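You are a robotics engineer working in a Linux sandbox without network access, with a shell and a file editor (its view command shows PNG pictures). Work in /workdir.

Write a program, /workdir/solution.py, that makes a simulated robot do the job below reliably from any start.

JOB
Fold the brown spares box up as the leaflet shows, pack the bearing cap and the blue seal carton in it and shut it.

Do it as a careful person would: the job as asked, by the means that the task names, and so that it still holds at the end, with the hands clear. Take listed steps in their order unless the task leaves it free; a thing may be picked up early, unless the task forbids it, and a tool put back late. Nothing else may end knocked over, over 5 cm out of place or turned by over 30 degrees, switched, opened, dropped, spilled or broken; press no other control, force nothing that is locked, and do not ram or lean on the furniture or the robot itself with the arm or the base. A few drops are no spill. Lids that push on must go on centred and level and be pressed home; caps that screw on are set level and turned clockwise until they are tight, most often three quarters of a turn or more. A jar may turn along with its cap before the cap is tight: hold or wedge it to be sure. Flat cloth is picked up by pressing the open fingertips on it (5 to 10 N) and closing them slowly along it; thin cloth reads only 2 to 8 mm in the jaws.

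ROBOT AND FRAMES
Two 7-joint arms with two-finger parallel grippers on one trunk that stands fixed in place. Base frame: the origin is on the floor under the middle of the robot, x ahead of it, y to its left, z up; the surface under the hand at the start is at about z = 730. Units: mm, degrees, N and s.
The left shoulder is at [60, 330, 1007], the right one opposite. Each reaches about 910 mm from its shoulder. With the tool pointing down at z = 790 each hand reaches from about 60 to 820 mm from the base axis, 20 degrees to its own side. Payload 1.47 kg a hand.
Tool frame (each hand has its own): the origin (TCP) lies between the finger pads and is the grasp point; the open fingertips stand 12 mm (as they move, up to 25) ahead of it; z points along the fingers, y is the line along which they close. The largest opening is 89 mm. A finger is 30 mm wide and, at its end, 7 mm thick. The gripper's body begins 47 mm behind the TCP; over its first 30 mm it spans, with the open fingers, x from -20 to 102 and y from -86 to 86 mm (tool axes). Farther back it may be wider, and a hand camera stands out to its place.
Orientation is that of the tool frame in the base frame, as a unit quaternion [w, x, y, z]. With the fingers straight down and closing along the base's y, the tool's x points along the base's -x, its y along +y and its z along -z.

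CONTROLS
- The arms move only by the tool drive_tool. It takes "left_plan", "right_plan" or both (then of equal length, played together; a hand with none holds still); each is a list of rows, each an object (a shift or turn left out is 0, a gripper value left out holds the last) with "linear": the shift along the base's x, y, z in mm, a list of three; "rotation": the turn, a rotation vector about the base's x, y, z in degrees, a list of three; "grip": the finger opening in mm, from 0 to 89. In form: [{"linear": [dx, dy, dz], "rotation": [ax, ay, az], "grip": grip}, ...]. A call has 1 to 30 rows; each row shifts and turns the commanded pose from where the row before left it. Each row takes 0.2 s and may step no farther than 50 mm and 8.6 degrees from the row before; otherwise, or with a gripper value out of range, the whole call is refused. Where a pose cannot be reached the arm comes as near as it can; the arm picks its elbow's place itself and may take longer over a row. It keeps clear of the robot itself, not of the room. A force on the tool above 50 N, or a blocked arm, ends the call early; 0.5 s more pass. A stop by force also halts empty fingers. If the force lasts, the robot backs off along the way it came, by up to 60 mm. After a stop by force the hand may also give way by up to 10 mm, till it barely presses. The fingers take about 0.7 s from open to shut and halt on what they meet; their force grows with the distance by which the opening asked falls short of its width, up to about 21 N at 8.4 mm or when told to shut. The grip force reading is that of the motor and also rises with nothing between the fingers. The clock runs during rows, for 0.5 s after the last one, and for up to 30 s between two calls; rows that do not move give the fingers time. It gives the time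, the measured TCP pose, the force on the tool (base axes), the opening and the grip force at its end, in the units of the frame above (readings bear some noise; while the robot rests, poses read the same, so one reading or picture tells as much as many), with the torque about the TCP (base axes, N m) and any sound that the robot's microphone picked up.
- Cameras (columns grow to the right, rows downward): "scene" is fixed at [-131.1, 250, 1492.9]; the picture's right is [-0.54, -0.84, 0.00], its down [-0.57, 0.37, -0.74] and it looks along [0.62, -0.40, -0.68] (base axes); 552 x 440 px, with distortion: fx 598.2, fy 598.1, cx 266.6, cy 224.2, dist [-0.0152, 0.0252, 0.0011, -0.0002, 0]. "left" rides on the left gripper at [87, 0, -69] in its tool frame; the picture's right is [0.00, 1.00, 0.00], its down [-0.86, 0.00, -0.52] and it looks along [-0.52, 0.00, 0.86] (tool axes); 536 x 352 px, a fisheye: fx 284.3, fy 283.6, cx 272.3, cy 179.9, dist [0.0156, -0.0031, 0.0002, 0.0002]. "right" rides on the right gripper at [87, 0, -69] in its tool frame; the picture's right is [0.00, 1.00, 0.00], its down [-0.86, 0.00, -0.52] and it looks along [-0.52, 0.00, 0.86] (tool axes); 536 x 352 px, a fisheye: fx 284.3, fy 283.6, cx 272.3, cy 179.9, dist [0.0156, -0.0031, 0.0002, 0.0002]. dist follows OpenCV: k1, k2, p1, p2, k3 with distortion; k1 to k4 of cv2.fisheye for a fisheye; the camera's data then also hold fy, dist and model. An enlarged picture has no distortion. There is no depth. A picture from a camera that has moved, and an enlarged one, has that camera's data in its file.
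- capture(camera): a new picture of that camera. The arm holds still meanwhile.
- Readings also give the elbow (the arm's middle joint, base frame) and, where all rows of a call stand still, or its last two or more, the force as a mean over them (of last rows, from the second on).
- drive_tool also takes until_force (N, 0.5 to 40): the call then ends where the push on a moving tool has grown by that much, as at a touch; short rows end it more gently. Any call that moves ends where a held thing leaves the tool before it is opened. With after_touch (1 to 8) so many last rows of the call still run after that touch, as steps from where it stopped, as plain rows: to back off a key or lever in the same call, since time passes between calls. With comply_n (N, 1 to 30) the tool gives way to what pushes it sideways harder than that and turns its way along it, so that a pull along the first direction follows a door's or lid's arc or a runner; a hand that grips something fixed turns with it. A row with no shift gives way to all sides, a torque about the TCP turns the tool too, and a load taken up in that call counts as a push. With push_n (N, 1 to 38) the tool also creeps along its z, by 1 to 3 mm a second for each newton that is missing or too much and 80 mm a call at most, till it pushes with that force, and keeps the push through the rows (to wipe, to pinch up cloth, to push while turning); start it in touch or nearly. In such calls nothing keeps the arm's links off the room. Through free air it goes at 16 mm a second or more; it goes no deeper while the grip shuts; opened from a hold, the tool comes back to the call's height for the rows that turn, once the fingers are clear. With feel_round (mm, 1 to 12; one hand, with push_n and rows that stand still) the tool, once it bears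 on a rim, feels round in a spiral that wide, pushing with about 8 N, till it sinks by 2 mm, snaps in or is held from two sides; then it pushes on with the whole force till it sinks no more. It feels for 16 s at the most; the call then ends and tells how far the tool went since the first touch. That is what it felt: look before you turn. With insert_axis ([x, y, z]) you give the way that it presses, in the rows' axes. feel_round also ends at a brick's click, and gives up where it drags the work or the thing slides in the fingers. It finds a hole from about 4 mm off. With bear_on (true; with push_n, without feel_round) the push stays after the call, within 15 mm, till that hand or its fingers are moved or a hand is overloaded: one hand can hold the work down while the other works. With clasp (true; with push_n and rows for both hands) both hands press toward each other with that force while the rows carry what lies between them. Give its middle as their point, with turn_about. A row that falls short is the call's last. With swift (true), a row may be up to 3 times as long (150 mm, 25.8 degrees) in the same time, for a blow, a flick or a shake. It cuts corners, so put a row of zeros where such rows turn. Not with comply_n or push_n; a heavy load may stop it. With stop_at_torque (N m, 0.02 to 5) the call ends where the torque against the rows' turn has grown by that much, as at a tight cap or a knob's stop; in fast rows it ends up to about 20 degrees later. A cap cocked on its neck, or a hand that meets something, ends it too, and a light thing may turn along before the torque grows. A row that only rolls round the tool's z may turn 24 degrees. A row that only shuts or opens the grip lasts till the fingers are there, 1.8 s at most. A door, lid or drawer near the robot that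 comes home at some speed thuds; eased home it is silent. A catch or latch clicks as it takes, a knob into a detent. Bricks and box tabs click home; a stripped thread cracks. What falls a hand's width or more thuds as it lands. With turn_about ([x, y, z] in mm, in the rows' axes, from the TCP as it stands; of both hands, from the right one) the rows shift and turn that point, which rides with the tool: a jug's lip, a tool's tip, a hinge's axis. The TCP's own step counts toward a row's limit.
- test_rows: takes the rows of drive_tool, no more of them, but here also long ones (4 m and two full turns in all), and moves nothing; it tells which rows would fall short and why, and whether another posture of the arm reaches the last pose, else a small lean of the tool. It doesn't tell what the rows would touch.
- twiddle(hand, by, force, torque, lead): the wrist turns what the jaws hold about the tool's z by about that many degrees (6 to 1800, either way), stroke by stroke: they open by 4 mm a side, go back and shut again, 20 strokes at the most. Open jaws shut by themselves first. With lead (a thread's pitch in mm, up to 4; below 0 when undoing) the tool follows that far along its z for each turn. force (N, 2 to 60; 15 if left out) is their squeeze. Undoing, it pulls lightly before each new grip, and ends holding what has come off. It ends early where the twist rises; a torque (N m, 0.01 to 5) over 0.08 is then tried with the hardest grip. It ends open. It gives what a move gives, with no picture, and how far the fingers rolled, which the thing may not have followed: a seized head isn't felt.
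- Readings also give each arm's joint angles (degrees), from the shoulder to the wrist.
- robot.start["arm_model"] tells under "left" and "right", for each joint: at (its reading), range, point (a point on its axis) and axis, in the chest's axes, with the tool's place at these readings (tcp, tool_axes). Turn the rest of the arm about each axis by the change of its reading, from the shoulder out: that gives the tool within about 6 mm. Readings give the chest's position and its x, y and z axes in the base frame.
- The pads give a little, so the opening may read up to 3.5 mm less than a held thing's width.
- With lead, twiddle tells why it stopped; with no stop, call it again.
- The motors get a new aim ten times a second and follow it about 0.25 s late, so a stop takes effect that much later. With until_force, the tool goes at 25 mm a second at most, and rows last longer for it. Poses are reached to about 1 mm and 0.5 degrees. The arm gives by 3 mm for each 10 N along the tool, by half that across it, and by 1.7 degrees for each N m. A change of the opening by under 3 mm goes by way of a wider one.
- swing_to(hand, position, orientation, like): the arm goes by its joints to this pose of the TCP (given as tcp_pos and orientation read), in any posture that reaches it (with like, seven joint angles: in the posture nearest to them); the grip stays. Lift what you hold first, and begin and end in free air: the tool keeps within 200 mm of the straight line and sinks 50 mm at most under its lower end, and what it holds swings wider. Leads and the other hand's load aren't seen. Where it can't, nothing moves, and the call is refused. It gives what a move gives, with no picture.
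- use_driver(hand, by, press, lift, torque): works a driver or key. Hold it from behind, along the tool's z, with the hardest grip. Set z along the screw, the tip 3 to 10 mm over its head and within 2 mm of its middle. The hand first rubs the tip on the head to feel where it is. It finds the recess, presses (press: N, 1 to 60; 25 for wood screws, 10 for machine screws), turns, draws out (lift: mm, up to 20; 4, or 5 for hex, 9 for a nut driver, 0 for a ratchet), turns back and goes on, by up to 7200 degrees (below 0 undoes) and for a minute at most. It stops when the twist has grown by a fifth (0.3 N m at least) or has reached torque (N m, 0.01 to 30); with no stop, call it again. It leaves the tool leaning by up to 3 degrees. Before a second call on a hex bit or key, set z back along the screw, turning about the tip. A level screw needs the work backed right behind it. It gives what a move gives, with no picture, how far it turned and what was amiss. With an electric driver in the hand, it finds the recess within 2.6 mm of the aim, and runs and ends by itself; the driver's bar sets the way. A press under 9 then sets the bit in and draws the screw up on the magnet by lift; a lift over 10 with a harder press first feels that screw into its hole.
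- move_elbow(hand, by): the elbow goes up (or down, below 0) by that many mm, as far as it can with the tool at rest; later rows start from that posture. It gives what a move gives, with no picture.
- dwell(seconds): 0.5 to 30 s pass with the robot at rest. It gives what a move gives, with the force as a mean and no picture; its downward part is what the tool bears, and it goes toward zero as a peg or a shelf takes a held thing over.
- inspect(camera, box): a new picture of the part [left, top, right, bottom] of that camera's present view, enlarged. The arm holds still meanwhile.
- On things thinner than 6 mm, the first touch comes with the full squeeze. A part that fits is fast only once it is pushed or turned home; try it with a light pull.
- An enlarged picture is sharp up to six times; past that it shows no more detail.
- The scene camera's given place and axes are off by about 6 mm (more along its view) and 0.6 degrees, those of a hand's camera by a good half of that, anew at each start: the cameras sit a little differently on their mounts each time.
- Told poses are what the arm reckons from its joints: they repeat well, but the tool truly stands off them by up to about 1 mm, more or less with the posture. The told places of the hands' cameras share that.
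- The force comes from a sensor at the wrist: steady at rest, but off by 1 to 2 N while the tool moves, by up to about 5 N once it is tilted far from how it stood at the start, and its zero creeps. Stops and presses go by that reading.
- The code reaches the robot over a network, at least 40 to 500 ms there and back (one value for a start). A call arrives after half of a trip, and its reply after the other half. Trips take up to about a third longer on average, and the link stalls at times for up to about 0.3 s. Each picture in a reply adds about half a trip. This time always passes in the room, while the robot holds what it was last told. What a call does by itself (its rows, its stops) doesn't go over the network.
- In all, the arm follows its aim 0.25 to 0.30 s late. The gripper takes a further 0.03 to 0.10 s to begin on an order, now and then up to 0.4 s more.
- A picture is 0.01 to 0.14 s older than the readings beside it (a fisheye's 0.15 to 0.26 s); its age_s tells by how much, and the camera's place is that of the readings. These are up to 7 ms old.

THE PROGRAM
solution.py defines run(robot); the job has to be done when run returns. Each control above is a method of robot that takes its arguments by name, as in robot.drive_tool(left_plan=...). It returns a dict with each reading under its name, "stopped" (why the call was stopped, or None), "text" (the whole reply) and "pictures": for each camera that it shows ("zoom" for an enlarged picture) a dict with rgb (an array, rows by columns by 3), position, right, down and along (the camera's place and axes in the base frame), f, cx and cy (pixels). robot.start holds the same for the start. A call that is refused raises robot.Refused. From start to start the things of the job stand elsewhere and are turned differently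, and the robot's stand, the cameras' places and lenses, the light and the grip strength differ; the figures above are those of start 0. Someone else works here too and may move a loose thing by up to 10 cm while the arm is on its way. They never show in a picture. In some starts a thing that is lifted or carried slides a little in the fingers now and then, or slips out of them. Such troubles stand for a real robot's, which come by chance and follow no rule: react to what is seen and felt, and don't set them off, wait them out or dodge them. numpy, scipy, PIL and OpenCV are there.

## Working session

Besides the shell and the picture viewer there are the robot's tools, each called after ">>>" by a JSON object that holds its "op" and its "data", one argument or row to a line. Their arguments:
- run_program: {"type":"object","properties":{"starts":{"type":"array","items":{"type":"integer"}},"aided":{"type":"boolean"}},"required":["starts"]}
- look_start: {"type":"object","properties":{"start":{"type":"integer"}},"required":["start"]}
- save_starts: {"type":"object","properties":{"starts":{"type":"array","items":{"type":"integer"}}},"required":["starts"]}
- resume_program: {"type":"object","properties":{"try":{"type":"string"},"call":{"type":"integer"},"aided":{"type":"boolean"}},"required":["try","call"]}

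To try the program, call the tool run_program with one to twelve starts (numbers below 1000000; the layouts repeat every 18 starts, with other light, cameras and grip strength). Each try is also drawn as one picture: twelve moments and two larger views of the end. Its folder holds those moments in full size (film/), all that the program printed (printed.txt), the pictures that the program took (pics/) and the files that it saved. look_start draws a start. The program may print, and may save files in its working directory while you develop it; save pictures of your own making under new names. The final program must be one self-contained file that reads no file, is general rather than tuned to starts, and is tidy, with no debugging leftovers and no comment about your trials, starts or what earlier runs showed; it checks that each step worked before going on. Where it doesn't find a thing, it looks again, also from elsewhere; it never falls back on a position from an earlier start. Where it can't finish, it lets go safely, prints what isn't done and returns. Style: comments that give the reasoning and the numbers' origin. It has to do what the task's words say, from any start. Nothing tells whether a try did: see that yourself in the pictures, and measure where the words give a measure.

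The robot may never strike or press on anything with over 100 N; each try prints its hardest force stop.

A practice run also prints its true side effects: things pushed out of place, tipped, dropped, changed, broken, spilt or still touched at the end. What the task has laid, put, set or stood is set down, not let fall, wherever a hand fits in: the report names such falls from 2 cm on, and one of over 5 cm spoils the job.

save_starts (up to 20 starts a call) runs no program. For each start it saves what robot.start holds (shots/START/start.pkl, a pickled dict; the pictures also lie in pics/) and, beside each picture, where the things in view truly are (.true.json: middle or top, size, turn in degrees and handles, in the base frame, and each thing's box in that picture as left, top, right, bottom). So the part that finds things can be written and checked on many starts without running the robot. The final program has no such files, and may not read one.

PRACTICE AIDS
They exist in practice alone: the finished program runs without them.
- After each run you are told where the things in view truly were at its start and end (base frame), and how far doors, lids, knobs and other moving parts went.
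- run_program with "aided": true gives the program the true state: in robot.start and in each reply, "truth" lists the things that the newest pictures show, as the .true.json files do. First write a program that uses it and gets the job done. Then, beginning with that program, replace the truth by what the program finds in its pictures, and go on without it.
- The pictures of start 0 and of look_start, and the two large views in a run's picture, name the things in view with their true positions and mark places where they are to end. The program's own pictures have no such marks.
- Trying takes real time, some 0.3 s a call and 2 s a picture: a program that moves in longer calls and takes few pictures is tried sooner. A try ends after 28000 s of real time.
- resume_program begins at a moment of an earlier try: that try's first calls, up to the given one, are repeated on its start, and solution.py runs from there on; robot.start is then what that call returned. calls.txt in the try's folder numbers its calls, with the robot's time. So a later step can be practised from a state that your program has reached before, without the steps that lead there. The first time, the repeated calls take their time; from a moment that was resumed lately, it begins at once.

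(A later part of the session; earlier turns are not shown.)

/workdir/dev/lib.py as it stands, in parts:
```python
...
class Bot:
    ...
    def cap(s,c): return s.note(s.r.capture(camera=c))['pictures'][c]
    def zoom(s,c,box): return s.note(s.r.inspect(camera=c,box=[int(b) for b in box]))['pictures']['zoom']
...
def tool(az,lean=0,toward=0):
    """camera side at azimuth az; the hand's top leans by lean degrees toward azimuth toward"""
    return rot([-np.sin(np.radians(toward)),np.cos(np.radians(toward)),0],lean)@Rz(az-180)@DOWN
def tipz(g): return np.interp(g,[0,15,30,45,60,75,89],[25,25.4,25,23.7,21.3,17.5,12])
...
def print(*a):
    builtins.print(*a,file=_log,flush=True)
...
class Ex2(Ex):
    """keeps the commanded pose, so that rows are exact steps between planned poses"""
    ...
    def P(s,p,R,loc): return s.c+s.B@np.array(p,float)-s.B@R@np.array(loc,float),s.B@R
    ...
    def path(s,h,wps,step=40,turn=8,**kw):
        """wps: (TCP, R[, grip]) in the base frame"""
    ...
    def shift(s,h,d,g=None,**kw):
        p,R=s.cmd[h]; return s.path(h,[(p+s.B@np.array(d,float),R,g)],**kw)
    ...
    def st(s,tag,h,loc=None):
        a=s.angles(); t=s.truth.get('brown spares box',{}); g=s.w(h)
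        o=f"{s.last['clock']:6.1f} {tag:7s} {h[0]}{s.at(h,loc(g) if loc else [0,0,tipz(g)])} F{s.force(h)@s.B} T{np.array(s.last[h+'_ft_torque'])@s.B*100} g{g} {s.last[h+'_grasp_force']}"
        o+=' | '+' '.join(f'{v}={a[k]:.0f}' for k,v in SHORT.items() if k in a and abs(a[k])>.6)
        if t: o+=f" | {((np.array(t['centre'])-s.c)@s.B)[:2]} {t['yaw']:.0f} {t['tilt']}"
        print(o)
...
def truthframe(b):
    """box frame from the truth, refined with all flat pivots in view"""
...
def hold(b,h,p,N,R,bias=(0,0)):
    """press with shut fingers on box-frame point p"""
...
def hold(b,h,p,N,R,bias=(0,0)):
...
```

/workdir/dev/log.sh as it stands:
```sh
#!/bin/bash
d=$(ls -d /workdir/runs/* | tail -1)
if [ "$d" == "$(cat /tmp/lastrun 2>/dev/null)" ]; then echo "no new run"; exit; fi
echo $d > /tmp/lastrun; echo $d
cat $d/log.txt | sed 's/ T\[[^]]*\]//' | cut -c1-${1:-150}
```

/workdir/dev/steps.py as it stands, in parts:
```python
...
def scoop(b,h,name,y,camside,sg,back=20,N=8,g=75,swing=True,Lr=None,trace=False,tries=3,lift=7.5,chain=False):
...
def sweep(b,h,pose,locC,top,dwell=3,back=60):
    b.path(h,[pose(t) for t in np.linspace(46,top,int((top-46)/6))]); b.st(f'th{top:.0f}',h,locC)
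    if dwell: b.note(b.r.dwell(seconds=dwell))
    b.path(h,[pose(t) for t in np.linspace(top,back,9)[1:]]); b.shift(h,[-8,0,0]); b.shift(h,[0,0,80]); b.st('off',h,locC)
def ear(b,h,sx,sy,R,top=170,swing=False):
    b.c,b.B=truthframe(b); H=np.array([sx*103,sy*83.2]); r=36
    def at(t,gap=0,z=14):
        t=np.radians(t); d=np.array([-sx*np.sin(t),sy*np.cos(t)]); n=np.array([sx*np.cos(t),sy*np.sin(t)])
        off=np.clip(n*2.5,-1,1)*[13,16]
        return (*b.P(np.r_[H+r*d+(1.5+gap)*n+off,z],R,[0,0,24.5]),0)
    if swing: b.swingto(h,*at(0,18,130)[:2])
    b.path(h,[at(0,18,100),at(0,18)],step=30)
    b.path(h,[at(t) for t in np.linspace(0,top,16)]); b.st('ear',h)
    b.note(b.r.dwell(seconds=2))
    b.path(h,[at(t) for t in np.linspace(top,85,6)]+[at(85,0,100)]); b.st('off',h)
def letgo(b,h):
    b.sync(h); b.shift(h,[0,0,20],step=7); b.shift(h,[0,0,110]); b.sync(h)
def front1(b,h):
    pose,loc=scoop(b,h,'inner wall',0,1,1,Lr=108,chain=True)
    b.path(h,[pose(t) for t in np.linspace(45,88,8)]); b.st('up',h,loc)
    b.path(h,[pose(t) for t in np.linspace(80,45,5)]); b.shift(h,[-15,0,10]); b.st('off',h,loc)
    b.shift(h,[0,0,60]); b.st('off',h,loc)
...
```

```bash
cd /workdir && cat >> dev/steps.py <<'EOF'
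def upright(b,h,sx,y,R):
    b.c,b.B=truthframe(b); loc=[0,0,24.5]; P=lambda x,z:(*b.P([sx*x,y,z],R,loc),0)
    b.path(h,[P(142,100),P(142,38)],step=30); b.path(h,[P(112,38)],step=10); b.st('upr',h)
    b.path(h,[P(128,38)],step=6);b.path(h,[P(135,100)],step=30); b.st('off',h)
def front2(b,h,az=0,trace=True):
    b.c,b.B=truthframe(b); f=1 if az==0 else -1
    def W(y,z,lean,g,out=0): return (*b.P([0,y,z],tool(az,lean,90),[0,f*(g/2+out),tipz(g)]),g)
    arc=lambda cy,cz,r,t:(cy+r*np.cos(np.radians(t)),cz+r*np.sin(np.radians(t)))
    segs=[[W(195,130,20,56,6),W(185,55,20,56,6)],
      [W(*arc(86.6,1.5,90,t),20,56,6) for t in (40,50,60,70,80,90,97)],
      [W(*arc(80,53,39,t),20,56,6) for t in (110,120,130)],
      [W(*arc(79,54,39,t),20,56,o) for t,o in ((145,5),(160,3))],
      [W(*arc(79,54,39,t),20,56,o) for t,o in ((175,1),)],
      [W(*arc(80,53,41,t),l,g) for t,l,g in ((188,20,56),(200,18,52))],
      [W(*arc(80,53,41,t),l,g) for t,l,g in ((212,14,47),(225,8,40))],
      [W(58,22,4,32),W(64,21,2,26)],[W(70,20,0,20),W(75,20,0,14)],[W(79,20,0,8)],[W(83.3,20,0,0)]]
    loc=lambda g:[0,f*g/2,tipz(g)]
    for s in segs:
        r=b.path(h,s,step=20 if s is segs[0] else 8); b.st('roll',h,loc)
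        k=[(k,r[k]) for k in r if 'sound' in k or 'hear' in k or 'micro' in k]
        if k: print(k)
    b.shift(h,[0,0,0],g=30); b.shift(h,[0,0,100]); b.st('off',h)
EOF
python3 - <<'EOF'
s=open('/workdir/dev/steps.py').read()
s=s.replace("np.linspace(45,88,8)","np.linspace(45,98,8)").replace("np.linspace(80,45,5)","np.linspace(90,45,6)")
open('/workdir/dev/steps.py','w').write(s)
EOF
cat > solution.py <<'EOF'
import sys; sys.path.insert(0,'/workdir/dev')
from steps import *
def run(robot):
    b=Ex2(robot); b.cap('scene'); h='right'
    pose,loc=scoop(b,h,'left side',45,1,1)
    sweep(b,h,pose,loc,162,back=70)
    b.cap('scene')
    pose,loc=scoop(b,h,'right side',-45,-1,1)
    sweep(b,h,pose,loc,162,back=70)
    b.cap('scene')
    ear(b,h,-1,-1,tool(-90),160); b.cap('scene')
    ear(b,h,1,-1,tool(-90),160); b.cap('scene')
    letgo(b,'left'); b.shift('left',[0,130,0])
    hold(b,'right',(0,-35),28,tool(-90,25,-90)); b.cap('scene'); h='left'
    ear(b,h,-1,1,tool(90),160); b.cap('scene')
    ear(b,h,1,1,tool(90),160); b.cap('scene')
    upright(b,h,1,60,tool(90)); upright(b,h,-1,60,tool(90)); b.cap('scene')
    b.shift(h,[60,100,40])
    front1(b,h); b.cap('scene')
    front2(b,h); b.cap('scene'); b.cap('left')
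EOF
```

```text
(no output)
```

>>> {"op": "resume_program", "data": {
  "try": "022_start9",
  "call": 7,
  "aided": true
}}

```text
start 9: the program ran to its end; ended at 269 s after 122 calls; force stops 3, the hardest at 55 N; side effects: none; picture: runs/030_start9/film.png
truly, at the start (base frame, mm): brown spares box middle [441.0, -4.0, 731.0], turned 171.0 degrees; bearing cap middle [689.0, 107.0, 742.0], turned -1.0 degrees; brown spares box inside top [441.0, -5.0, 733.0], turned 171.0 degrees; blue seal carton middle [508.0, 283.0, 741.0], turned 109.0 degrees; brown spares box back wall middle [423.0, -115.0, 731.0], turned to -0.0 degrees (shut 90.0, open 0.0); brown spares box left back ear middle [549.0, -134.0, 731.0], turned to 0.0 degrees (shut 90.0, open 0.0); brown spares box lid middle [406.0, -220.0, 731.0], turned to 0.0 degrees (shut 90.0, open 0.0); brown spares box left side middle [567.0, -24.0, 731.0], turned to 0.0 degrees (shut 90.0, open 0.0); brown spares box left lid wing middle [521.0, -242.0, 731.0], turned to 0.0 degrees (shut 90.0, open 0.0); brown spares box right back ear middle [298.0, -94.0, 731.0], turned to 0.0 degrees (shut 90.0, open 0.0); brown spares box right lid wing middle [290.0, -205.0, 731.0], turned to 0.0 degrees (shut 90.0, open 0.0); brown spares box right side middle [315.0, 16.0, 731.0], turned to 0.0 degrees (shut 90.0, open 0.0); brown spares box inner wall middle [468.0, 164.0, 731.0], turned to -0.0 degrees (shut 90.0, open 0.0); brown spares box wall top middle [463.0, 136.0, 731.0], turned to -0.0 degrees (shut 90.0, open 0.0); brown spares box front wall middle [459.0, 107.0, 731.0], turned to -0.0 degrees (shut 90.0, open 0.0); brown spares box lid flap middle [390.0, -321.0, 731.0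], turned to 0.0 degrees (shut 90.0, open 0.0)
truly, at the end (base frame, mm): brown spares box middle [468.0, -56.0, 731.0], turned 174.0 degrees; bearing cap middle [689.0, 107.0, 742.0], turned -1.0 degrees; brown spares box inside top [468.0, -58.0, 733.0], turned 174.0 degrees; blue seal carton middle [508.0, 283.0, 741.0], turned 109.0 degrees; brown spares box right side middle [366.0, -46.0, 757.0], turned to 87.2 degrees (shut 90.0, open 0.0); brown spares box front wall middle [479.0, 56.0, 732.0], turned to 0.0 degrees (shut 90.0, open 0.0); brown spares box right back ear middle [386.0, -134.0, 758.0], turned to 85.1 degrees (shut 90.0, open 0.0); brown spares box right front ear middle [378.0, 66.0, 757.0], turned to 2.7 degrees (shut 90.0, open 0.0); brown spares box wall top middle [482.0, 84.0, 732.0], turned to -0.0 degrees (shut 90.0, open 0.0); brown spares box back wall middle [458.0, -168.0, 731.0], turned to -0.0 degrees (shut 90.0, open 0.0); brown spares box left side middle [575.0, -66.0, 757.0], turned to 77.7 degrees (shut 90.0, open 0.0); brown spares box left back ear middle [539.0, -149.0, 762.0], turned to 84.6 degrees (shut 90.0, open 0.0); brown spares box inner wall middle [485.0, 113.0, 732.0], turned to -0.0 degrees (shut 90.0, open 0.0); brown spares box left front ear middle [591.0, 45.0, 755.0], turned to -9.9 degrees (shut 90.0, open 0.0); brown spares box lid middle [447.0, -274.0, 731.0], turned to 0.0 degrees (shut 90.0, open 0.0); brown spares box right lid wing middle [331.0, -266.0, 732.0], turned to 0.0 degrees (shut 90.0, open 0.0)
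truly, parts that move: brown spares box back wall turns from 90 (shut) to 0 (open) degrees: -0 at the start, -1.1 to 0.1 on the way, -0 at the end; brown spares box left back ear turns from 90 (shut) to 0 (open) degrees: 0 at the start, -25.5 to 150.9 on the way, 84.6 at the end; brown spares box lid turns from 90 (shut) to 0 (open) degrees: 0 at the start, -0.5 to 0 on the way, 0 at the end; brown spares box left side turns from 90 (shut) to 0 (open) degrees: 0 at the start, 0 to 145.6 on the way, 77.7 at the end; brown spares box left lid wing turns from 90 (shut) to 0 (open) degrees: 0 at the start, 0 to 0 on the way, 0 at the end; brown spares box right back ear turns from 90 (shut) to 0 (open) degrees: 0 at the start, -51.3 to 151.7 on the way, 85.1 at the end; brown spares box right lid wing turns from 90 (shut) to 0 (open) degrees: 0 at the start, 0 to 0 on the way, 0 at the end; brown spares box right side turns from 90 (shut) to 0 (open) degrees: 0 at the start, 0 to 152.8 on the way, 87.2 at the end
```

```bash
cd /workdir && dev/log.sh 200
```

```text
/workdir/runs/030_start9
scoop left side 1 20
swing right [ 29.5  24.   -0.1  98.8  -2.6  62.7 125.2] 0.0 None
top 3.4 table 0.6 True
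31 edge r[-50.6 29.9 0.8] F[-1.1 -0.2 0. ] g75.1 o[ 2 -1 30]||[101 0] 171
32 pre r[-49.9 30.2 2.4] F[-7.4 -1. 0.4] g76.8 o[ 1 -1 29]|Ls=3|[102 0] 171
dz -3.0
38 lift r[-38.9 63.6 29.4] F[-4.7 2.4 -1.4] g76.3 o[ 3 1 28]|Ls=34|[104 0] 170
43 th162 r[35.7 59.9 33. ] F[-4.2 1.6 10.6] g77.7 o[ 2 1 28]|Ls=143 LF=-17 LB=-17|[104 0] 170
52 off r[-23.4 60.7 126.5] F[-0.2 0.3 0.5] g74.5 o[ 3 1 28]|Ls=83 LF=-10 LB=-10|[104 0] 170
scoop right side 1 20
swing right [ 51.   -4.   -0.1 136.2  -6.3  51.3 160.1] 0.0 None
top 3.6 table -0.4 False
64 level r[-57.8 -30.3 1. ] F[ 0.1 -0.2 0. ] g74.8 o[-3 -1 28]|Ls=83 LF=-10 LB=-10|[101 0] 170
66 edge r[-50.6 -31.1 1.6] F[-0.7 -0.1 0.8] g74.8 o[-3 -1 28]|Ls=83 LF=-10 LB=-10|[101 0] 170
67 pre r[-50.5 -31.1 0.3] F[-9.1 -3.4 6.4] g77.7 o[-2 -1 27]|Ls=83 LF=-10 LB=-10|[101 0] 170
dz 1.8
72 lift r[-34.8 -61. 31.8] F[-0.3 0.4 -0.1] g74.8 o[-2 -1 27]|Ls=83 LF=-10 LB=-10|[101 0] 170
top 3.6 table -0.0 True
78 edge r[-55.3 -30.2 0.4] F[ 0.6 -0.7 1.3] g74.8 o[-2 -1 28]|Ls=83 LF=-10 LB=-10|[101 0] 170
80 edge r[-50.4 -30.5 0.9] F[-0.6 -0.1 0. ] g74.8 o[-2 -1 28]|Ls=83 LF=-10 LB=-10|[101 0] 170
82 pre r[-50.2 -30.5 -0.2] F[-10. -1.4 4.3] g77.7 o[-2 -1 27]|Ls=83 LF=-10 LB=-10|[101 0] 170
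dz 0.4
87 lift r[-38.6 -62.6 28.5] F[-7.3 -2.9 -0.8] g76.3 o[ 2 -1 27]|Ls=83 Rs=32 LF=-10 LB=-10|[106 0] 171
92 th162 r[ 40.6 -59.9 30.4] F[-5.3 -3.3 15.3] g78.3 o[ 2 0 27]|Ls=83 Rs=148 LF=-10 RF=-29 LB=-10 RB=-29|[106 0] 171
101 off r[-23.5 -60.5 125.9] F[0.1 0.3 0.1] g74.5 o[ 1 0 28]|Ls=83 Rs=87 LF=-10 RF=-24 LB=-10 RB=-24|[106 0] 171
107 ear r[-75.6 -64.4 12.7] F[ 0.5 -0.5 0.7] g0.0 o[ 0 0 28]|Ls=83 Rs=83 LF=-10 RF=-24 LB=-10 RB=152|[0 0] 171
112 off r[ -70. -104.5 99.2] F[ 0.1 -0.1 0.4] g0.0 o[ 1 0 28]|Ls=83 Rs=81 LF=-10 RF=-24 LB=-10 RB=86|[0 0] 171
120 ear r[ 76.4 -63.8 13. ] F[-0.6 -0.6 1. ] g0.0 o[ 0 0 28]|Ls=78 Rs=81 LF=-10 RF=-24 LB=151 RB=86|[0 0] 171
125 off r[ 70. -104.1 99.3] F[-0.1 0.3 0.4] g0.0 o[ 0 0 29]|Ls=78 Rs=81 LF=-10 RF=-24 LB=85 RB=86|[0 0] 171
swing right [ 33.5   0.8   0.1 137.3  38.5  30.  100.9] 0.0 None
138 hold r[ 0.2 -34.7 2.2] F[-9.5 -6.7 28. ] g0.0 o[0 0 0]|Ls=78 Rs=81 LF=-10 RF=-24 LB=85 RB=85|[-5 3] 171
140 hold r[ 0.3 -34.6 2.2] F[-3.5 0.1 29.2] g0.0 o[0 0 0]|Ls=78 Rs=81 LF=-10 RF=-24 LB=85 RB=85|[-5 3] 171
142 hold r[ 0.4 -34.6 2.1] F[-1.9 0.4 29.9] g0.0 o[0 0 0]|Ls=78 Rs=81 LF=-10 RF=-24 LB=85 RB=85|[-5 3] 171
  STOP stopped in row 8 (left hand): the force on the tool passed its limit at 50 N (the readings are from 
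  STOP stopped in row 2 (left hand): the force on the tool passed its limit at 55 N (the readings are from 
146 ear l[-117.5 121.3 40.9] F[-0.9 2.5 5.7] g0.0 o[-2 0 1]|Ls=78 Rs=88 LF=-10 RF=-8 LB=85 RB=85 fw=1 bw=-1|[2 0] 172
  STOP stopped in row 3 (left hand): the force on the tool passed its limit at 50 N (the readings are from 
150 off l[-92.4 95.1 41. ] F[-0.7 -0. 1.3] g0.0 o[-1 0 0]|Ls=78 Rs=92 LF=-10 RF=10 LB=85 RB=85 fw=1 bw=-1|[ 21 -16] 177
158 ear l[76.1 64.2 12.3] F[-0.4 -0.2 -0.1] g0.0 o[-1 1 1]|Ls=66 Rs=87 LF=-10 RF=3 LB=85 RB=85 fw=1|[22 -5] 173
164 off l[ 70. 104.2 99.4] F[-0.1 0.2 -0.3] g0.0 o[-1 1 0]|Ls=66 Rs=87 LF=-10 RF=3 LB=85 RB=85 fw=1|[22 -5] 173
168 upr l[112.4 60.6 36.7] F[-0.3 -0.1 0. ] g0.0 o[-1 0 0]|Ls=78 Rs=87 LF=-10 RF=3 LB=85 RB=85|[-13 -2] 175
170 off l[135.6 61. 98.6] F[-0.1 0.3 -0.4] g0.0 o[-1 0 0]|Ls=78 Rs=87 LF=-10 RF=3 LB=85 RB=85|[-13 -2] 175
175 upr l[-111.6 60.9 36. ] F[-0.3 -0. -0.1] g0.0 o[-1 0 0]|Ls=78 Rs=87 LF=-10 RF=3 LB=85 RB=85|[6 0] 174
178 off l[-135.1 60.9 99.1] F[-0.1 -0.2 -0.6] g0.0 o[-1 0 0]|Ls=78 Rs=87 LF=-10 RF=3 LB=85 RB=85|[6 0] 174
scoop inner wall 1 20
swing left [ 25.4   4.2   0.1 129.    1.4  41.   23. ] 0.0 None
top 3.4 table 0.5 True
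192 edge l[-43.5 -15.5 0.6] F[-0.4 -0.3 -0.3] g74.8 o[ 0 -1 1]|Ls=78 Rs=87 LF=-10 RF=3 LB=85 RB=85|[150 0] 174
193 pre l[-35.9 -15.2 0.3] F[-1.2 0.1 2.1] g75.1 o[ 0 -1 0]|Ls=78 Rs=87 LF=-10 RF=3 LB=85 RB=85|[157 1] 174
dz 0.0
202 lift l[-5.7 15.7 60.4] F[ 0.5 0.1 -0.5] g74.8 o[ 0 -1 0]|Ls=78 Rs=87 LF=-10 RF=3 LB=85 RB=85|[159 0] 174
top 3.4 table 0.7 True
209 edge l[-36.6 -15.1 0.4] F[ 0.1 -0.4 -0.3] g74.8 o[ 0 -1 1]|Ls=78 Rs=87 LF=-10 RF=3 LB=85 RB=85|[159 0] 174
210 pre l[-28.3 -15.4 0.7] F[-0. -0.7 1.3] g74.8 o[ 0 -1 1]|Ls=78 Rs=87 LF=-10 RF=3 LB=85 RB=85|[165 0] 174
dz -0.5
220 lift l[ 0.6 15.7 60.5] F[ 0.1 0.2 -0.5] g74.8 o[ 0 -1 0]|Ls=78 Rs=87 LF=-10 RF=3 LB=85 RB=85|[166 0] 174
top 3.4 table 0.6 True
226 edge l[-29.5 -15.2 0.3] F[ 0. -0.1 0. ] g74.8 o[ 0 -1 1]|Ls=78 Rs=87 LF=-10 RF=3 LB=85 RB=85|[166 0] 174
227 pre l[-21.8 -15.3 0.2] F[-1.3 -0. 2. ] g75.1 o[ 0 -1 1]|Ls=78 Rs=87 LF=-10 RF=3 LB=85 RB=85|[171 0] 174
dz 0.1
237 lift l[ 7.9 14.7 59.5] F[ 0.2 0. -0.3] g74.8 o[ 0 -1 1]|Ls=78 Rs=87 LF=-10 RF=3 LB=85 RB=85|[174 -1] 174
241 up l[84.6 18. 92.5] F[-8.1 1.6 2.4] g73.7 o[ 8 -3 -2]|Ls=78 Rs=87 LF=-10 RF=3 LB=85 RB=85|[174 -1] 174
244 off l[-0.3 14.8 75.1] F[ 0.7 0.1 -0.2] g74.8 o[-1 -1 1]|Ls=78 Rs=87 LF=-10 RF=3 LB=85 RB=85|[174 -1] 174
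246 off l[ -1.3 14.6 135.5] F[ 0.5 0.1 -0.1] g74.8 o[ 0 -1 1]|Ls=78 Rs=87 LF=-10 RF=3 LB=85 RB=85|[174 -1] 174
248 roll l[ -0.4 190.5 52.8] F[ 0.2 0.2 -0.2] g55.7 o[-1 0 1]|Ls=78 Rs=87 LF=-10 RF=3 LB=85 RB=85|[0 0] 174
252 roll l[-0.2 81.6 89.1] F[-0.2 -0.2 -0.3] g55.7 o[-1 0 1]|Ls=78 Rs=87 LF=-10 RF=3 LB=85 RB=85|[0 0] 174
254 roll l[-0.5 60.7 80.8] F[ 0. -0.1 -0.1] g55.7 o[-1 1 1]|Ls=78 Rs=87 LF=-10 RF=3 LB=85 RB=85|[0 0] 174
256 roll l[-0.2 45. 66.5] F[ 0. -0.2 0. ] g55.7 o[-1 1 1]|Ls=78 Rs=87 LF=-10 RF=3 LB=85 RB=85|[0 0] 174
257 roll l[ 0.1 40.5 57.7] F[-0.2 -0.2 0. ] g55.7 o[-1 0 1]|Ls=78 Rs=87 LF=-10 RF=3 LB=85 RB=85|[0 0] 174
258 roll l[-0.5 41.4 39.7] F[-0.3 -0.3 0. ] g51.6 o[-1 0 1]|Ls=78 Rs=87 LF=-10 RF=3 LB=85 RB=85|[0 0] 174
260 roll l[ 0.4 51.6 23.9] F[0. 0. 0.1] g40.0 o[-1 0 1]|Ls=78 Rs=87 LF=-10 RF=3 LB=85 RB=85|[0 0] 174
261 roll l[-0. 64.7 21.5] F[ 0. -0.1 -0.3] g25.5 o[-1 1 1]|Ls=78 Rs=87 LF=-10 RF=3 LB=85 RB=85|[0 0] 174
262 roll l[-0.6 74.9 19.4] F[ 0.1 -0.2 -0.2] g13.9 o[-1 0 1]|Ls=78 Rs=87 LF=-10 RF=3 LB=85 RB=85|[0 0] 174
264 roll l[ 0.2 79. 20.4] F[ 0. -0.2 -0.2] g8.1 o[-1 0 1]|Ls=78 Rs=87 LF=-10 RF=3 LB=85 RB=85|[0 0] 174
265 roll l[ 0.2 83.1 20.6] F[ 0.1 -0.1 -0.2] g0.0 o[-1 0 1]|Ls=78 Rs=87 LF=-10 RF=3 LB=85 RB=85|[0 0] 174
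268 off l[ -0.5 83.2 119.7] F[-0.1 -0.4 -0.2] g29.9 o[-1 1 1]|Ls=78 Rs=87 LF=-10 RF=3 LB=85 RB=85|[0 0] 174
```

```bash
cd /workdir && grep -n capture runs/030_start9/calls.txt | tr '\n' ';'
python3 - <<'EOF'
s=open('/workdir/dev/steps.py').read()
s=s.replace("b.path(h,[at(0,18,100),at(0,18)],step=30)","b.path(h,[at(-40,8,100),at(-40,8)],step=30)").replace("np.linspace(0,top,16)","np.linspace(-40,top,17)")
open('/workdir/dev/steps.py','w').write(s)
EOF
cat > solution.py <<'EOF'
import sys; sys.path.insert(0,'/workdir/dev')
from steps import *
def run(robot):
    b=Ex2(robot); b.cap('scene'); h='left'
    ear(b,h,-1,1,tool(90),160); b.cap('scene')
    ear(b,h,1,1,tool(90),160); b.cap('scene')
    upright(b,h,1,60,tool(90)); upright(b,h,-1,60,tool(90)); b.cap('scene')
    b.shift(h,[60,100,40])
    front1(b,h); b.cap('scene')
    front2(b,h); b.cap('scene'); b.cap('left')
EOF
```

```text
7:7 16.9 s capture;8:8 17.3 s capture;22:22 52.3 s capture;45:45 100.9 s capture;50:50 112.7 s capture;55:55 125.5 s capture;65:65 142.6 s capture;70:70 150.8 s capture;75:75 163.9 s capture;84:84 178.5 s capture;114:114 245.8 s capture;128:128 268.0 s capture;129:129 268.4 s capture;
```

>>> {"op": "resume_program", "data": {
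  "try": "030_start9",
  "call": 65,
  "aided": true
}}

```text
start 9: the program ran to its end; ended at 246 s after 51 calls; force stops 0; side effects: spares box is still touched; picture: runs/031_start9/film.png
truly, at the start (base frame, mm): brown spares box middle [441.0, -4.0, 731.0], turned 171.0 degrees; bearing cap middle [689.0, 107.0, 742.0], turned -1.0 degrees; brown spares box inside top [441.0, -5.0, 733.0], turned 171.0 degrees; blue seal carton middle [508.0, 283.0, 741.0], turned 109.0 degrees; brown spares box back wall middle [423.0, -115.0, 731.0], turned to -0.0 degrees (shut 90.0, open 0.0); brown spares box left back ear middle [549.0, -134.0, 731.0], turned to 0.0 degrees (shut 90.0, open 0.0); brown spares box lid middle [406.0, -220.0, 731.0], turned to 0.0 degrees (shut 90.0, open 0.0); brown spares box left side middle [567.0, -24.0, 731.0], turned to 0.0 degrees (shut 90.0, open 0.0); brown spares box left lid wing middle [521.0, -242.0, 731.0], turned to 0.0 degrees (shut 90.0, open 0.0); brown spares box right back ear middle [298.0, -94.0, 731.0], turned to 0.0 degrees (shut 90.0, open 0.0); brown spares box right lid wing middle [290.0, -205.0, 731.0], turned to 0.0 degrees (shut 90.0, open 0.0); brown spares box right side middle [315.0, 16.0, 731.0], turned to 0.0 degrees (shut 90.0, open 0.0); brown spares box inner wall middle [468.0, 164.0, 731.0], turned to -0.0 degrees (shut 90.0, open 0.0); brown spares box wall top middle [463.0, 136.0, 731.0], turned to -0.0 degrees (shut 90.0, open 0.0); brown spares box front wall middle [459.0, 107.0, 731.0], turned to -0.0 degrees (shut 90.0, open 0.0); brown spares box lid flap middle [390.0, -321.0, 731.0], turned to 0.0 degrees (shut 90.0, open 0.0)
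truly, at the end (base frame, mm): brown spares box middle [438.0, -2.0, 731.0], turned 171.0 degrees; bearing cap middle [689.0, 107.0, 742.0], turned -1.0 degrees; brown spares box inside top [438.0, -4.0, 733.0], turned 171.0 degrees; blue seal carton middle [508.0, 283.0, 741.0], turned 109.0 degrees; brown spares box back wall middle [421.0, -113.0, 731.0], turned to 0.2 degrees (shut 90.0, open 0.0); brown spares box inner wall middle [455.0, 110.0, 803.0], turned to 1.5 degrees (shut 90.0, open 0.0); brown spares box left back ear middle [500.0, -99.0, 760.0], turned to 84.8 degrees (shut 90.0, open 0.0); brown spares box right back ear middle [352.0, -76.0, 758.0], turned to 85.3 degrees (shut 90.0, open 0.0); brown spares box left side middle [541.0, -18.0, 757.0], turned to 83.8 degrees (shut 90.0, open 0.0); brown spares box right side middle [336.0, 13.0, 757.0], turned to 87.5 degrees (shut 90.0, open 0.0); brown spares box wall top middle [455.0, 114.0, 775.0], turned to 45.5 degrees (shut 90.0, open 0.0); brown spares box front wall middle [453.0, 99.0, 752.0], turned to 51.6 degrees (shut 90.0, open 0.0); brown spares box left front ear middle [525.0, 71.0, 760.0], turned to 85.3 degrees (shut 90.0, open 0.0); brown spares box right front ear middle [378.0, 92.0, 758.0], turned to 87.2 degrees (shut 90.0, open 0.0); brown spares box lid middle [405.0, -219.0, 732.0], turned to -0.2 degrees (shut 90.0, open 0.0); brown spares box left lid wing middle [520.0, -240.0, 732.0], turned to 0.0 degrees (shut 90.0, open 0.0)
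truly, parts that move: brown spares box back wall turns from 90 (shut) to 0 (open) degrees: -0 at the start, -0 to 0.2 on the way, 0.2 at the end; brown spares box left back ear turns from 90 (shut) to 0 (open) degrees: 0 at the start, -25.5 to 150.9 on the way, 84.8 at the end; brown spares box lid turns from 90 (shut) to 0 (open) degrees: 0 at the start, -0.2 to 0 on the way, -0.2 at the end; brown spares box left side turns from 90 (shut) to 0 (open) degrees: 0 at the start, 0 to 145.6 on the way, 83.8 at the end; brown spares box left lid wing turns from 90 (shut) to 0 (open) degrees: 0 at the start, 0 to 0 on the way, 0 at the end; brown spares box right back ear turns from 90 (shut) to 0 (open) degrees: 0 at the start, -51.3 to 151.7 on the way, 85.3 at the end; brown spares box right lid wing turns from 90 (shut) to 0 (open) degrees: 0 at the start, 0 to 0 on the way, 0 at the end; brown spares box right side turns from 90 (shut) to 0 (open) degrees: 0 at the start, 0 to 152.8 on the way, 87.5 at the end
```

```bash
cd /workdir && dev/log.sh 200
```

```text
/workdir/runs/031_start9
152 ear l[-75.8 63.4 13. ] F[0.8 0.3 0.2] g0.0 o[ 0 0 27]|Ls=78 Rs=80 LF=-10 RF=152 LB=85 RB=85|[0 0] 171
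157 off l[-70. 104.5 98.7] F[ 0. -0.2 -0.5] g0.0 o[ 0 1 27]|Ls=78 Rs=80 LF=-9 RF=87 LB=85 RB=85|[0 0] 171
165 ear l[76. 64.1 13.3] F[-0.5 0.8 0.1] g0.0 o[-1 1 28]|Ls=79 Rs=80 LF=151 RF=87 LB=85 RB=85|[0 0] 171
170 off l[ 70.1 104.6 99. ] F[-0.4 0.4 -0.4] g0.0 o[-1 1 27]|Ls=78 Rs=80 LF=85 RF=87 LB=85 RB=85|[0 0] 171
174 upr l[114.6 60. 37.5] F[ 5.2 -0.9 -1.3] g0.0 o[-1 1 28]|Ls=92 Rs=80 LF=85 RF=87 LB=85 RB=85|[0 0] 171
177 off l[135.8 60.3 99.2] F[-0.2 0.3 -0.2] g0.0 o[-1 2 27]|Ls=84 Rs=80 LF=85 RF=87 LB=85 RB=85|[0 0] 172
182 upr l[-114.3 60.2 36.7] F[-6.6 -0.7 2.6] g0.0 o[-1 1 28]|Ls=84 Rs=92 LF=85 RF=87 LB=85 RB=85|[0 0] 171
185 off l[-135.1 60.6 99.5] F[-0.5 0.1 -0.5] g0.0 o[-1 1 28]|Ls=84 Rs=88 LF=85 RF=87 LB=85 RB=85|[0 0] 171
scoop inner wall 1 20
swing left [ 23.9  -2.    0.1 136.3   2.   39.9  18.7] 0.0 None
top 3.7 table 0.7 False
197 level l[-55.4 -14.8 0.6] F[ 0.2 -0.4 -0.2] g74.8 o[-1 -1 28]|Ls=84 Rs=88 LF=85 RF=87 LB=85 RB=85|[144 0] 171
199 edge l[-49.3 -15. 0.7] F[-1.2 0.3 -0.5] g74.8 o[-1 -1 28]|Ls=84 Rs=88 LF=85 RF=87 LB=85 RB=85|[144 0] 171
200 pre l[-48.9 -14.8 -0. ] F[-8.5 0.5 0.5] g76.8 o[-1 -1 28]|Ls=84 Rs=88 LF=85 RF=87 LB=85 RB=85|[144 0] 171
dz 0.5
210 lift l[-14.7 16.5 61.3] F[-3.1 0.3 0.1] g75.7 o[ 1 -1 28]|Ls=84 Rs=88 LF=85 RF=87 LB=85 RB=85 fw=32 wt=12 iw=11|[145 0] 171
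212 up l[65.3 16. 91.4] F[-8.6 -2. 0.9] g74.8 o[ 4 -1 27]|Ls=83 Rs=87 LF=91 RF=90 LB=85 RB=85 fw=90 wt=8 iw=6|[145 0] 171
215 off l[-21.4 16.1 75.7] F[ 0.2 0.3 -0.4] g74.8 o[ 1 -1 29]|Ls=83 Rs=87 LF=85 RF=87 LB=85 RB=85 fw=44 wt=1 iw=1|[145 0] 171
217 off l[-21.2 15.8 135.9] F[ 0. 0. -0.5] g74.8 o[ 1 -1 29]|Ls=83 Rs=87 LF=85 RF=87 LB=85 RB=85 fw=44 wt=1 iw=1|[145 0] 171
220 roll l[ -0.2 190.5 52.4] F[-0.2 0.2 -0.3] g55.7 o[-1 -1 29]|Ls=83 Rs=87 LF=85 RF=87 LB=85 RB=85 fw=44 wt=1 iw=1|[0 0] 171
224 roll l[ 0.2 81.7 88.4] F[ 0.7 2.3 -0.5] g55.7 o[-1 -1 29]|Ls=83 Rs=87 LF=91 RF=90 LB=85 RB=85 fw=90 wt=9 iw=8|[0 0] 171
225 roll l[ 0.2 60.5 82.4] F[-1.1 2.7 2.9] g56.8 o[-1 -1 29]|Ls=83 Rs=87 LF=92 RF=94 LB=85 RB=85 fw=91 wt=24 iw=13|[0 0] 171
227 roll l[ 1. 43.3 70.2] F[-0.7 0.7 4.9] g58.3 o[-1 -1 29]|Ls=83 Rs=87 LF=94 RF=94 LB=85 RB=85 fw=91 wt=42 iw=13|[0 0] 171
229 roll l[ 1.9 38.5 61.3] F[ 0.2 -0.1 5.1] g59.2 o[-1 -1 29]|Ls=83 Rs=87 LF=96 RF=94 LB=85 RB=85 fw=91 wt=50 iw=13|[0 0] 171
231 roll l[ 2.9 39.6 45.9] F[-0.9 2.3 9.7] g56.0 o[-1 -1 29]|Ls=84 Rs=87 LF=98 RF=93 LB=85 RB=85 fw=91 wt=64 iw=12|[0 0] 171
232 roll l[ 3.5 47.9 31.3] F[-0.9 3.1 10.6] g46.7 o[-1 -1 28]|Ls=88 Rs=88 LF=98 RF=93 LB=85 RB=85 fw=90 wt=80 iw=9|[0 0] 171
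233 roll l[ 3.5 61.1 25.4] F[2. 4.8 5.5] g35.1 o[-1 0 28]|Ls=87 Rs=88 LF=92 RF=90 LB=85 RB=85 fw=88 wt=76 iw=7|[0 0] 171
235 roll l[ 3.5 63. 24.7] F[ 2.8 -0.5 5.8] g33.9 o[-1 -1 29]|Ls=87 Rs=88 LF=93 RF=90 LB=85 RB=85 fw=88 wt=78 iw=8|[0 0] 171
236 roll l[ 3.4 63.1 24.7] F[ 2.8 -0.6 5.8] g33.9 o[-1 -1 29]|Ls=87 Rs=88 LF=93 RF=90 LB=85 RB=85 fw=88 wt=78 iw=8|[0 0] 171
242 roll l[ 3.3 64. 24.4] F[ 2.4 -0.6 5.8] g33.9 o[-1 -1 29]|Ls=87 Rs=88 LF=92 RF=89 LB=85 RB=85 fw=87 wt=80 iw=8|[0 0] 171
  STOP stopped in row 1 (left hand): the held thing left the tool; the commanded pose is now the measured o
245 off l[ 3.2 80.3 126.4] F[ 0.2 -0.4 -0.2] g35.7 o[-1 -1 29]|Ls=84 Rs=88 LF=85 RF=87 LB=85 RB=85 fw=52 wt=46 iw=2|[0 0] 171
```

```bash
cd /workdir && ls runs/031_start9/film runs/031_start9/pics; tail -22 runs/031_start9/calls.txt | tr '\n' ';'
```

```text
runs/031_start9/film:
00_17s.png
01_37s.png
02_55s.png
03_72s.png
04_92s.png
05_113s.png
06_142s.png
07_152s.png
08_170s.png
09_195s.png
10_229s.png
11_246s.png

runs/031_start9/pics:
089_scene.json
089_scene.png
090_scene.json
090_scene.png
096_scene.json
096_scene.png
102_scene.json
102_scene.png
112_scene.json
112_scene.png
130_scene.json
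130_scene.png
146_scene.json
146_scene.png
147_left.json
147_left.png
95 207.1 s drive_tool;96 209.8 s drive_tool;97 212.2 s drive_tool;98 214.3 s drive_tool;99 215.4 s drive_tool;100 216.6 s drive_tool;101 216.8 s capture;102 219.8 s drive_tool;103 223.8 s drive_tool;104 225.4 s drive_tool;105 227.1 s drive_tool;106 228.8 s drive_tool;107 230.8 s drive_tool;108 232.0 s drive_tool;109 233.3 s drive_tool;110 235.1 s drive_tool;111 236.1 s drive_tool;112 241.9 s drive_tool;113 243.6 s drive_tool;114 245.2 s drive_tool;115 245.4 s capture;116 245.8 s capture;
```

View /workdir/runs/031_start9/film.png

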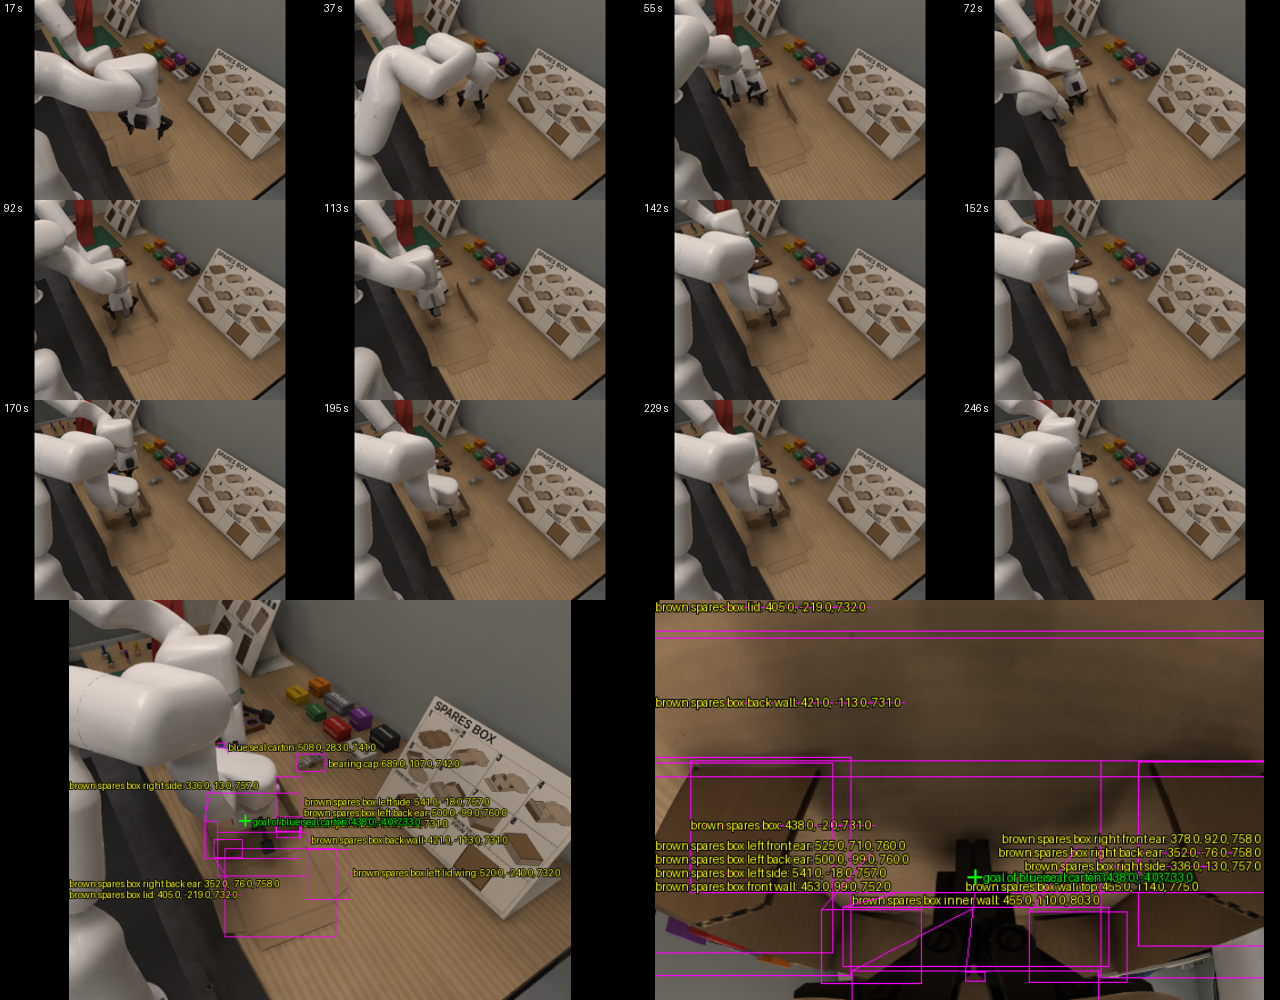

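```bash
cd /workdir && cat > solution.py <<'EOF'
import sys; sys.path.insert(0,'/workdir/dev')
from steps import *
from PIL import Image
def run(robot):
    b=Ex2(robot); b.cap('scene'); h='left'; b.c,b.B=truthframe(b); f=1; az=0
    def W(y,z,lean,g,out=0): return (*b.P([0,y,z],tool(az,lean,90),[0,f*(g/2+out),tipz(g)]),g)
    arc=lambda cy,cz,r,t:(cy+r*np.cos(np.radians(t)),cz+r*np.sin(np.radians(t)))
    loc=lambda g:[0,f*g/2,tipz(g)]
    ims=[b.zoom('left',[130,130,410,340])['rgb']]
    for s in [[W(*arc(80,53,39,t),20,56,6) for t in (110,)],[W(*arc(80,53,39,t),20,56,6) for t in (120,130)],[W(*arc(79,54,39,t),20,56,o) for t,o in ((145,5),(160,3))]]:
        b.path(h,s,step=8); ims.append(b.zoom('left',[130,130,410,340])['rgb']); b.st('roll',h,loc)
        print([(n,b.truth[n]['centre'],b.truth[n]['now']) for n in ('inner wall','wall top')])
    Image.fromarray(np.vstack([np.hstack(ims[:2]),np.hstack(ims[2:])])).save('my.png')
EOF
```

```text
(no output)
```

>>> {"op": "resume_program", "data": {
  "try": "031_start9",
  "call": 103,
  "aided": true
}}

```text
start 9: the program ran to its end; ended at 230 s after 8 calls; force stops 0; side effects: spares box is still touched; spares box inner is still touched; picture: runs/032_start9/film.png
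truly, at the start (base frame, mm): brown spares box middle [441.0, -4.0, 731.0], turned 171.0 degrees; bearing cap middle [689.0, 107.0, 742.0], turned -1.0 degrees; brown spares box inside top [441.0, -5.0, 733.0], turned 171.0 degrees; blue seal carton middle [508.0, 283.0, 741.0], turned 109.0 degrees; brown spares box back wall middle [423.0, -115.0, 731.0], turned to -0.0 degrees (shut 90.0, open 0.0); brown spares box left back ear middle [549.0, -134.0, 731.0], turned to 0.0 degrees (shut 90.0, open 0.0); brown spares box lid middle [406.0, -220.0, 731.0], turned to 0.0 degrees (shut 90.0, open 0.0); brown spares box left side middle [567.0, -24.0, 731.0], turned to 0.0 degrees (shut 90.0, open 0.0); brown spares box left lid wing middle [521.0, -242.0, 731.0], turned to 0.0 degrees (shut 90.0, open 0.0); brown spares box right back ear middle [298.0, -94.0, 731.0], turned to 0.0 degrees (shut 90.0, open 0.0); brown spares box right lid wing middle [290.0, -205.0, 731.0], turned to 0.0 degrees (shut 90.0, open 0.0); brown spares box right side middle [315.0, 16.0, 731.0], turned to 0.0 degrees (shut 90.0, open 0.0); brown spares box inner wall middle [468.0, 164.0, 731.0], turned to -0.0 degrees (shut 90.0, open 0.0); brown spares box wall top middle [463.0, 136.0, 731.0], turned to -0.0 degrees (shut 90.0, open 0.0); brown spares box front wall middle [459.0, 107.0, 731.0], turned to -0.0 degrees (shut 90.0, open 0.0); brown spares box lid flap middle [390.0, -321.0, 731.0], turned to 0.0 degrees (shut 90.0, open 0.0)
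truly, at the end (base frame, mm): brown spares box middle [438.0, -2.0, 731.0], turned 171.0 degrees; bearing cap middle [689.0, 107.0, 742.0], turned -1.0 degrees; brown spares box inside top [438.0, -4.0, 733.0], turned 171.0 degrees; blue seal carton middle [508.0, 283.0, 741.0], turned 109.0 degrees; brown spares box inner wall middle [447.0, 57.0, 802.0], turned to 13.5 degrees (shut 90.0, open 0.0); brown spares box wall top middle [451.0, 80.0, 785.0], turned to 42.0 degrees (shut 90.0, open 0.0); brown spares box front wall middle [451.0, 83.0, 757.0], turned to 90.6 degrees (shut 90.0, open 0.0); brown spares box back wall middle [421.0, -113.0, 731.0], turned to 0.1 degrees (shut 90.0, open 0.0); brown spares box left back ear middle [501.0, -99.0, 760.0], turned to 84.8 degrees (shut 90.0, open 0.0); brown spares box left front ear middle [525.0, 66.0, 760.0], turned to 94.4 degrees (shut 90.0, open 0.0); brown spares box right front ear middle [377.0, 90.0, 759.0], turned to 92.5 degrees (shut 90.0, open 0.0); brown spares box right back ear middle [352.0, -76.0, 758.0], turned to 85.3 degrees (shut 90.0, open 0.0); brown spares box left side middle [542.0, -18.0, 757.0], turned to 82.7 degrees (shut 90.0, open 0.0); brown spares box right side middle [336.0, 13.0, 757.0], turned to 87.0 degrees (shut 90.0, open 0.0); brown spares box lid middle [405.0, -219.0, 732.0], turned to -0.1 degrees (shut 90.0, open 0.0); brown spares box left lid wing middle [520.0, -240.0, 732.0], turned to 0.0 degrees (shut 90.0, open 0.0)
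truly, parts that move: brown spares box back wall turns from 90 (shut) to 0 (open) degrees: -0 at the start, -0 to 0.1 on the way, 0.1 at the end; brown spares box left back ear turns from 90 (shut) to 0 (open) degrees: 0 at the start, 0 to 84.9 on the way, 84.8 at the end; brown spares box lid turns from 90 (shut) to 0 (open) degrees: 0 at the start, -0.1 to 0 on the way, -0.1 at the end; brown spares box left side turns from 90 (shut) to 0 (open) degrees: 0 at the start, 0 to 92 on the way, 82.7 at the end; brown spares box left lid wing turns from 90 (shut) to 0 (open) degrees: 0 at the start, 0 to 0 on the way, 0 at the end; brown spares box right back ear turns from 90 (shut) to 0 (open) degrees: 0 at the start, 0 to 85.4 on the way, 85.3 at the end; brown spares box right lid wing turns from 90 (shut) to 0 (open) degrees: 0 at the start, 0 to 0 on the way, 0 at the end; brown spares box right side turns from 90 (shut) to 0 (open) degrees: 0 at the start, 0 to 92 on the way, 87 at the end
```

```bash
cd /workdir && dev/log.sh 200; ls runs/032_start9
```

```text
/workdir/runs/032_start9
226 roll l[ 0. 73.4 87.8] F[ 0.6 2.7 -0.3] g56.0 o[-1 -1 29]|Ls=83 Rs=87 LF=91 RF=91 LB=85 RB=85 fw=91 wt=12 iw=10|[0 0] 171
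[('inner wall', [449.0, 72.0, 812.0], 10.4), ('wall top', [451.0, 82.0, 786.0], 12.0)]
228 roll l[ 0.6 60.3 83.3] F[0. 2.3 3.3] g57.1 o[-1 -1 29]|Ls=83 Rs=87 LF=92 RF=92 LB=85 RB=85 fw=91 wt=22 iw=14|[0 0] 171
[('inner wall', [448.0, 65.0, 809.0], 13.5), ('wall top', [451.0, 81.0, 786.0], 22.2)]
230 roll l[ 0.9 42.3 70.8] F[-0.5 0.6 4.6] g58.3 o[-1 -1 28]|Ls=83 Rs=87 LF=94 RF=92 LB=85 RB=85 fw=91 wt=42 iw=14|[0 0] 171
[('inner wall', [447.0, 58.0, 802.0], 13.5), ('wall top', [451.0, 80.0, 785.0], 41.9)]
calls.txt
film
film.png
log.txt
my.png
pics
printed.txt
solution.py
```

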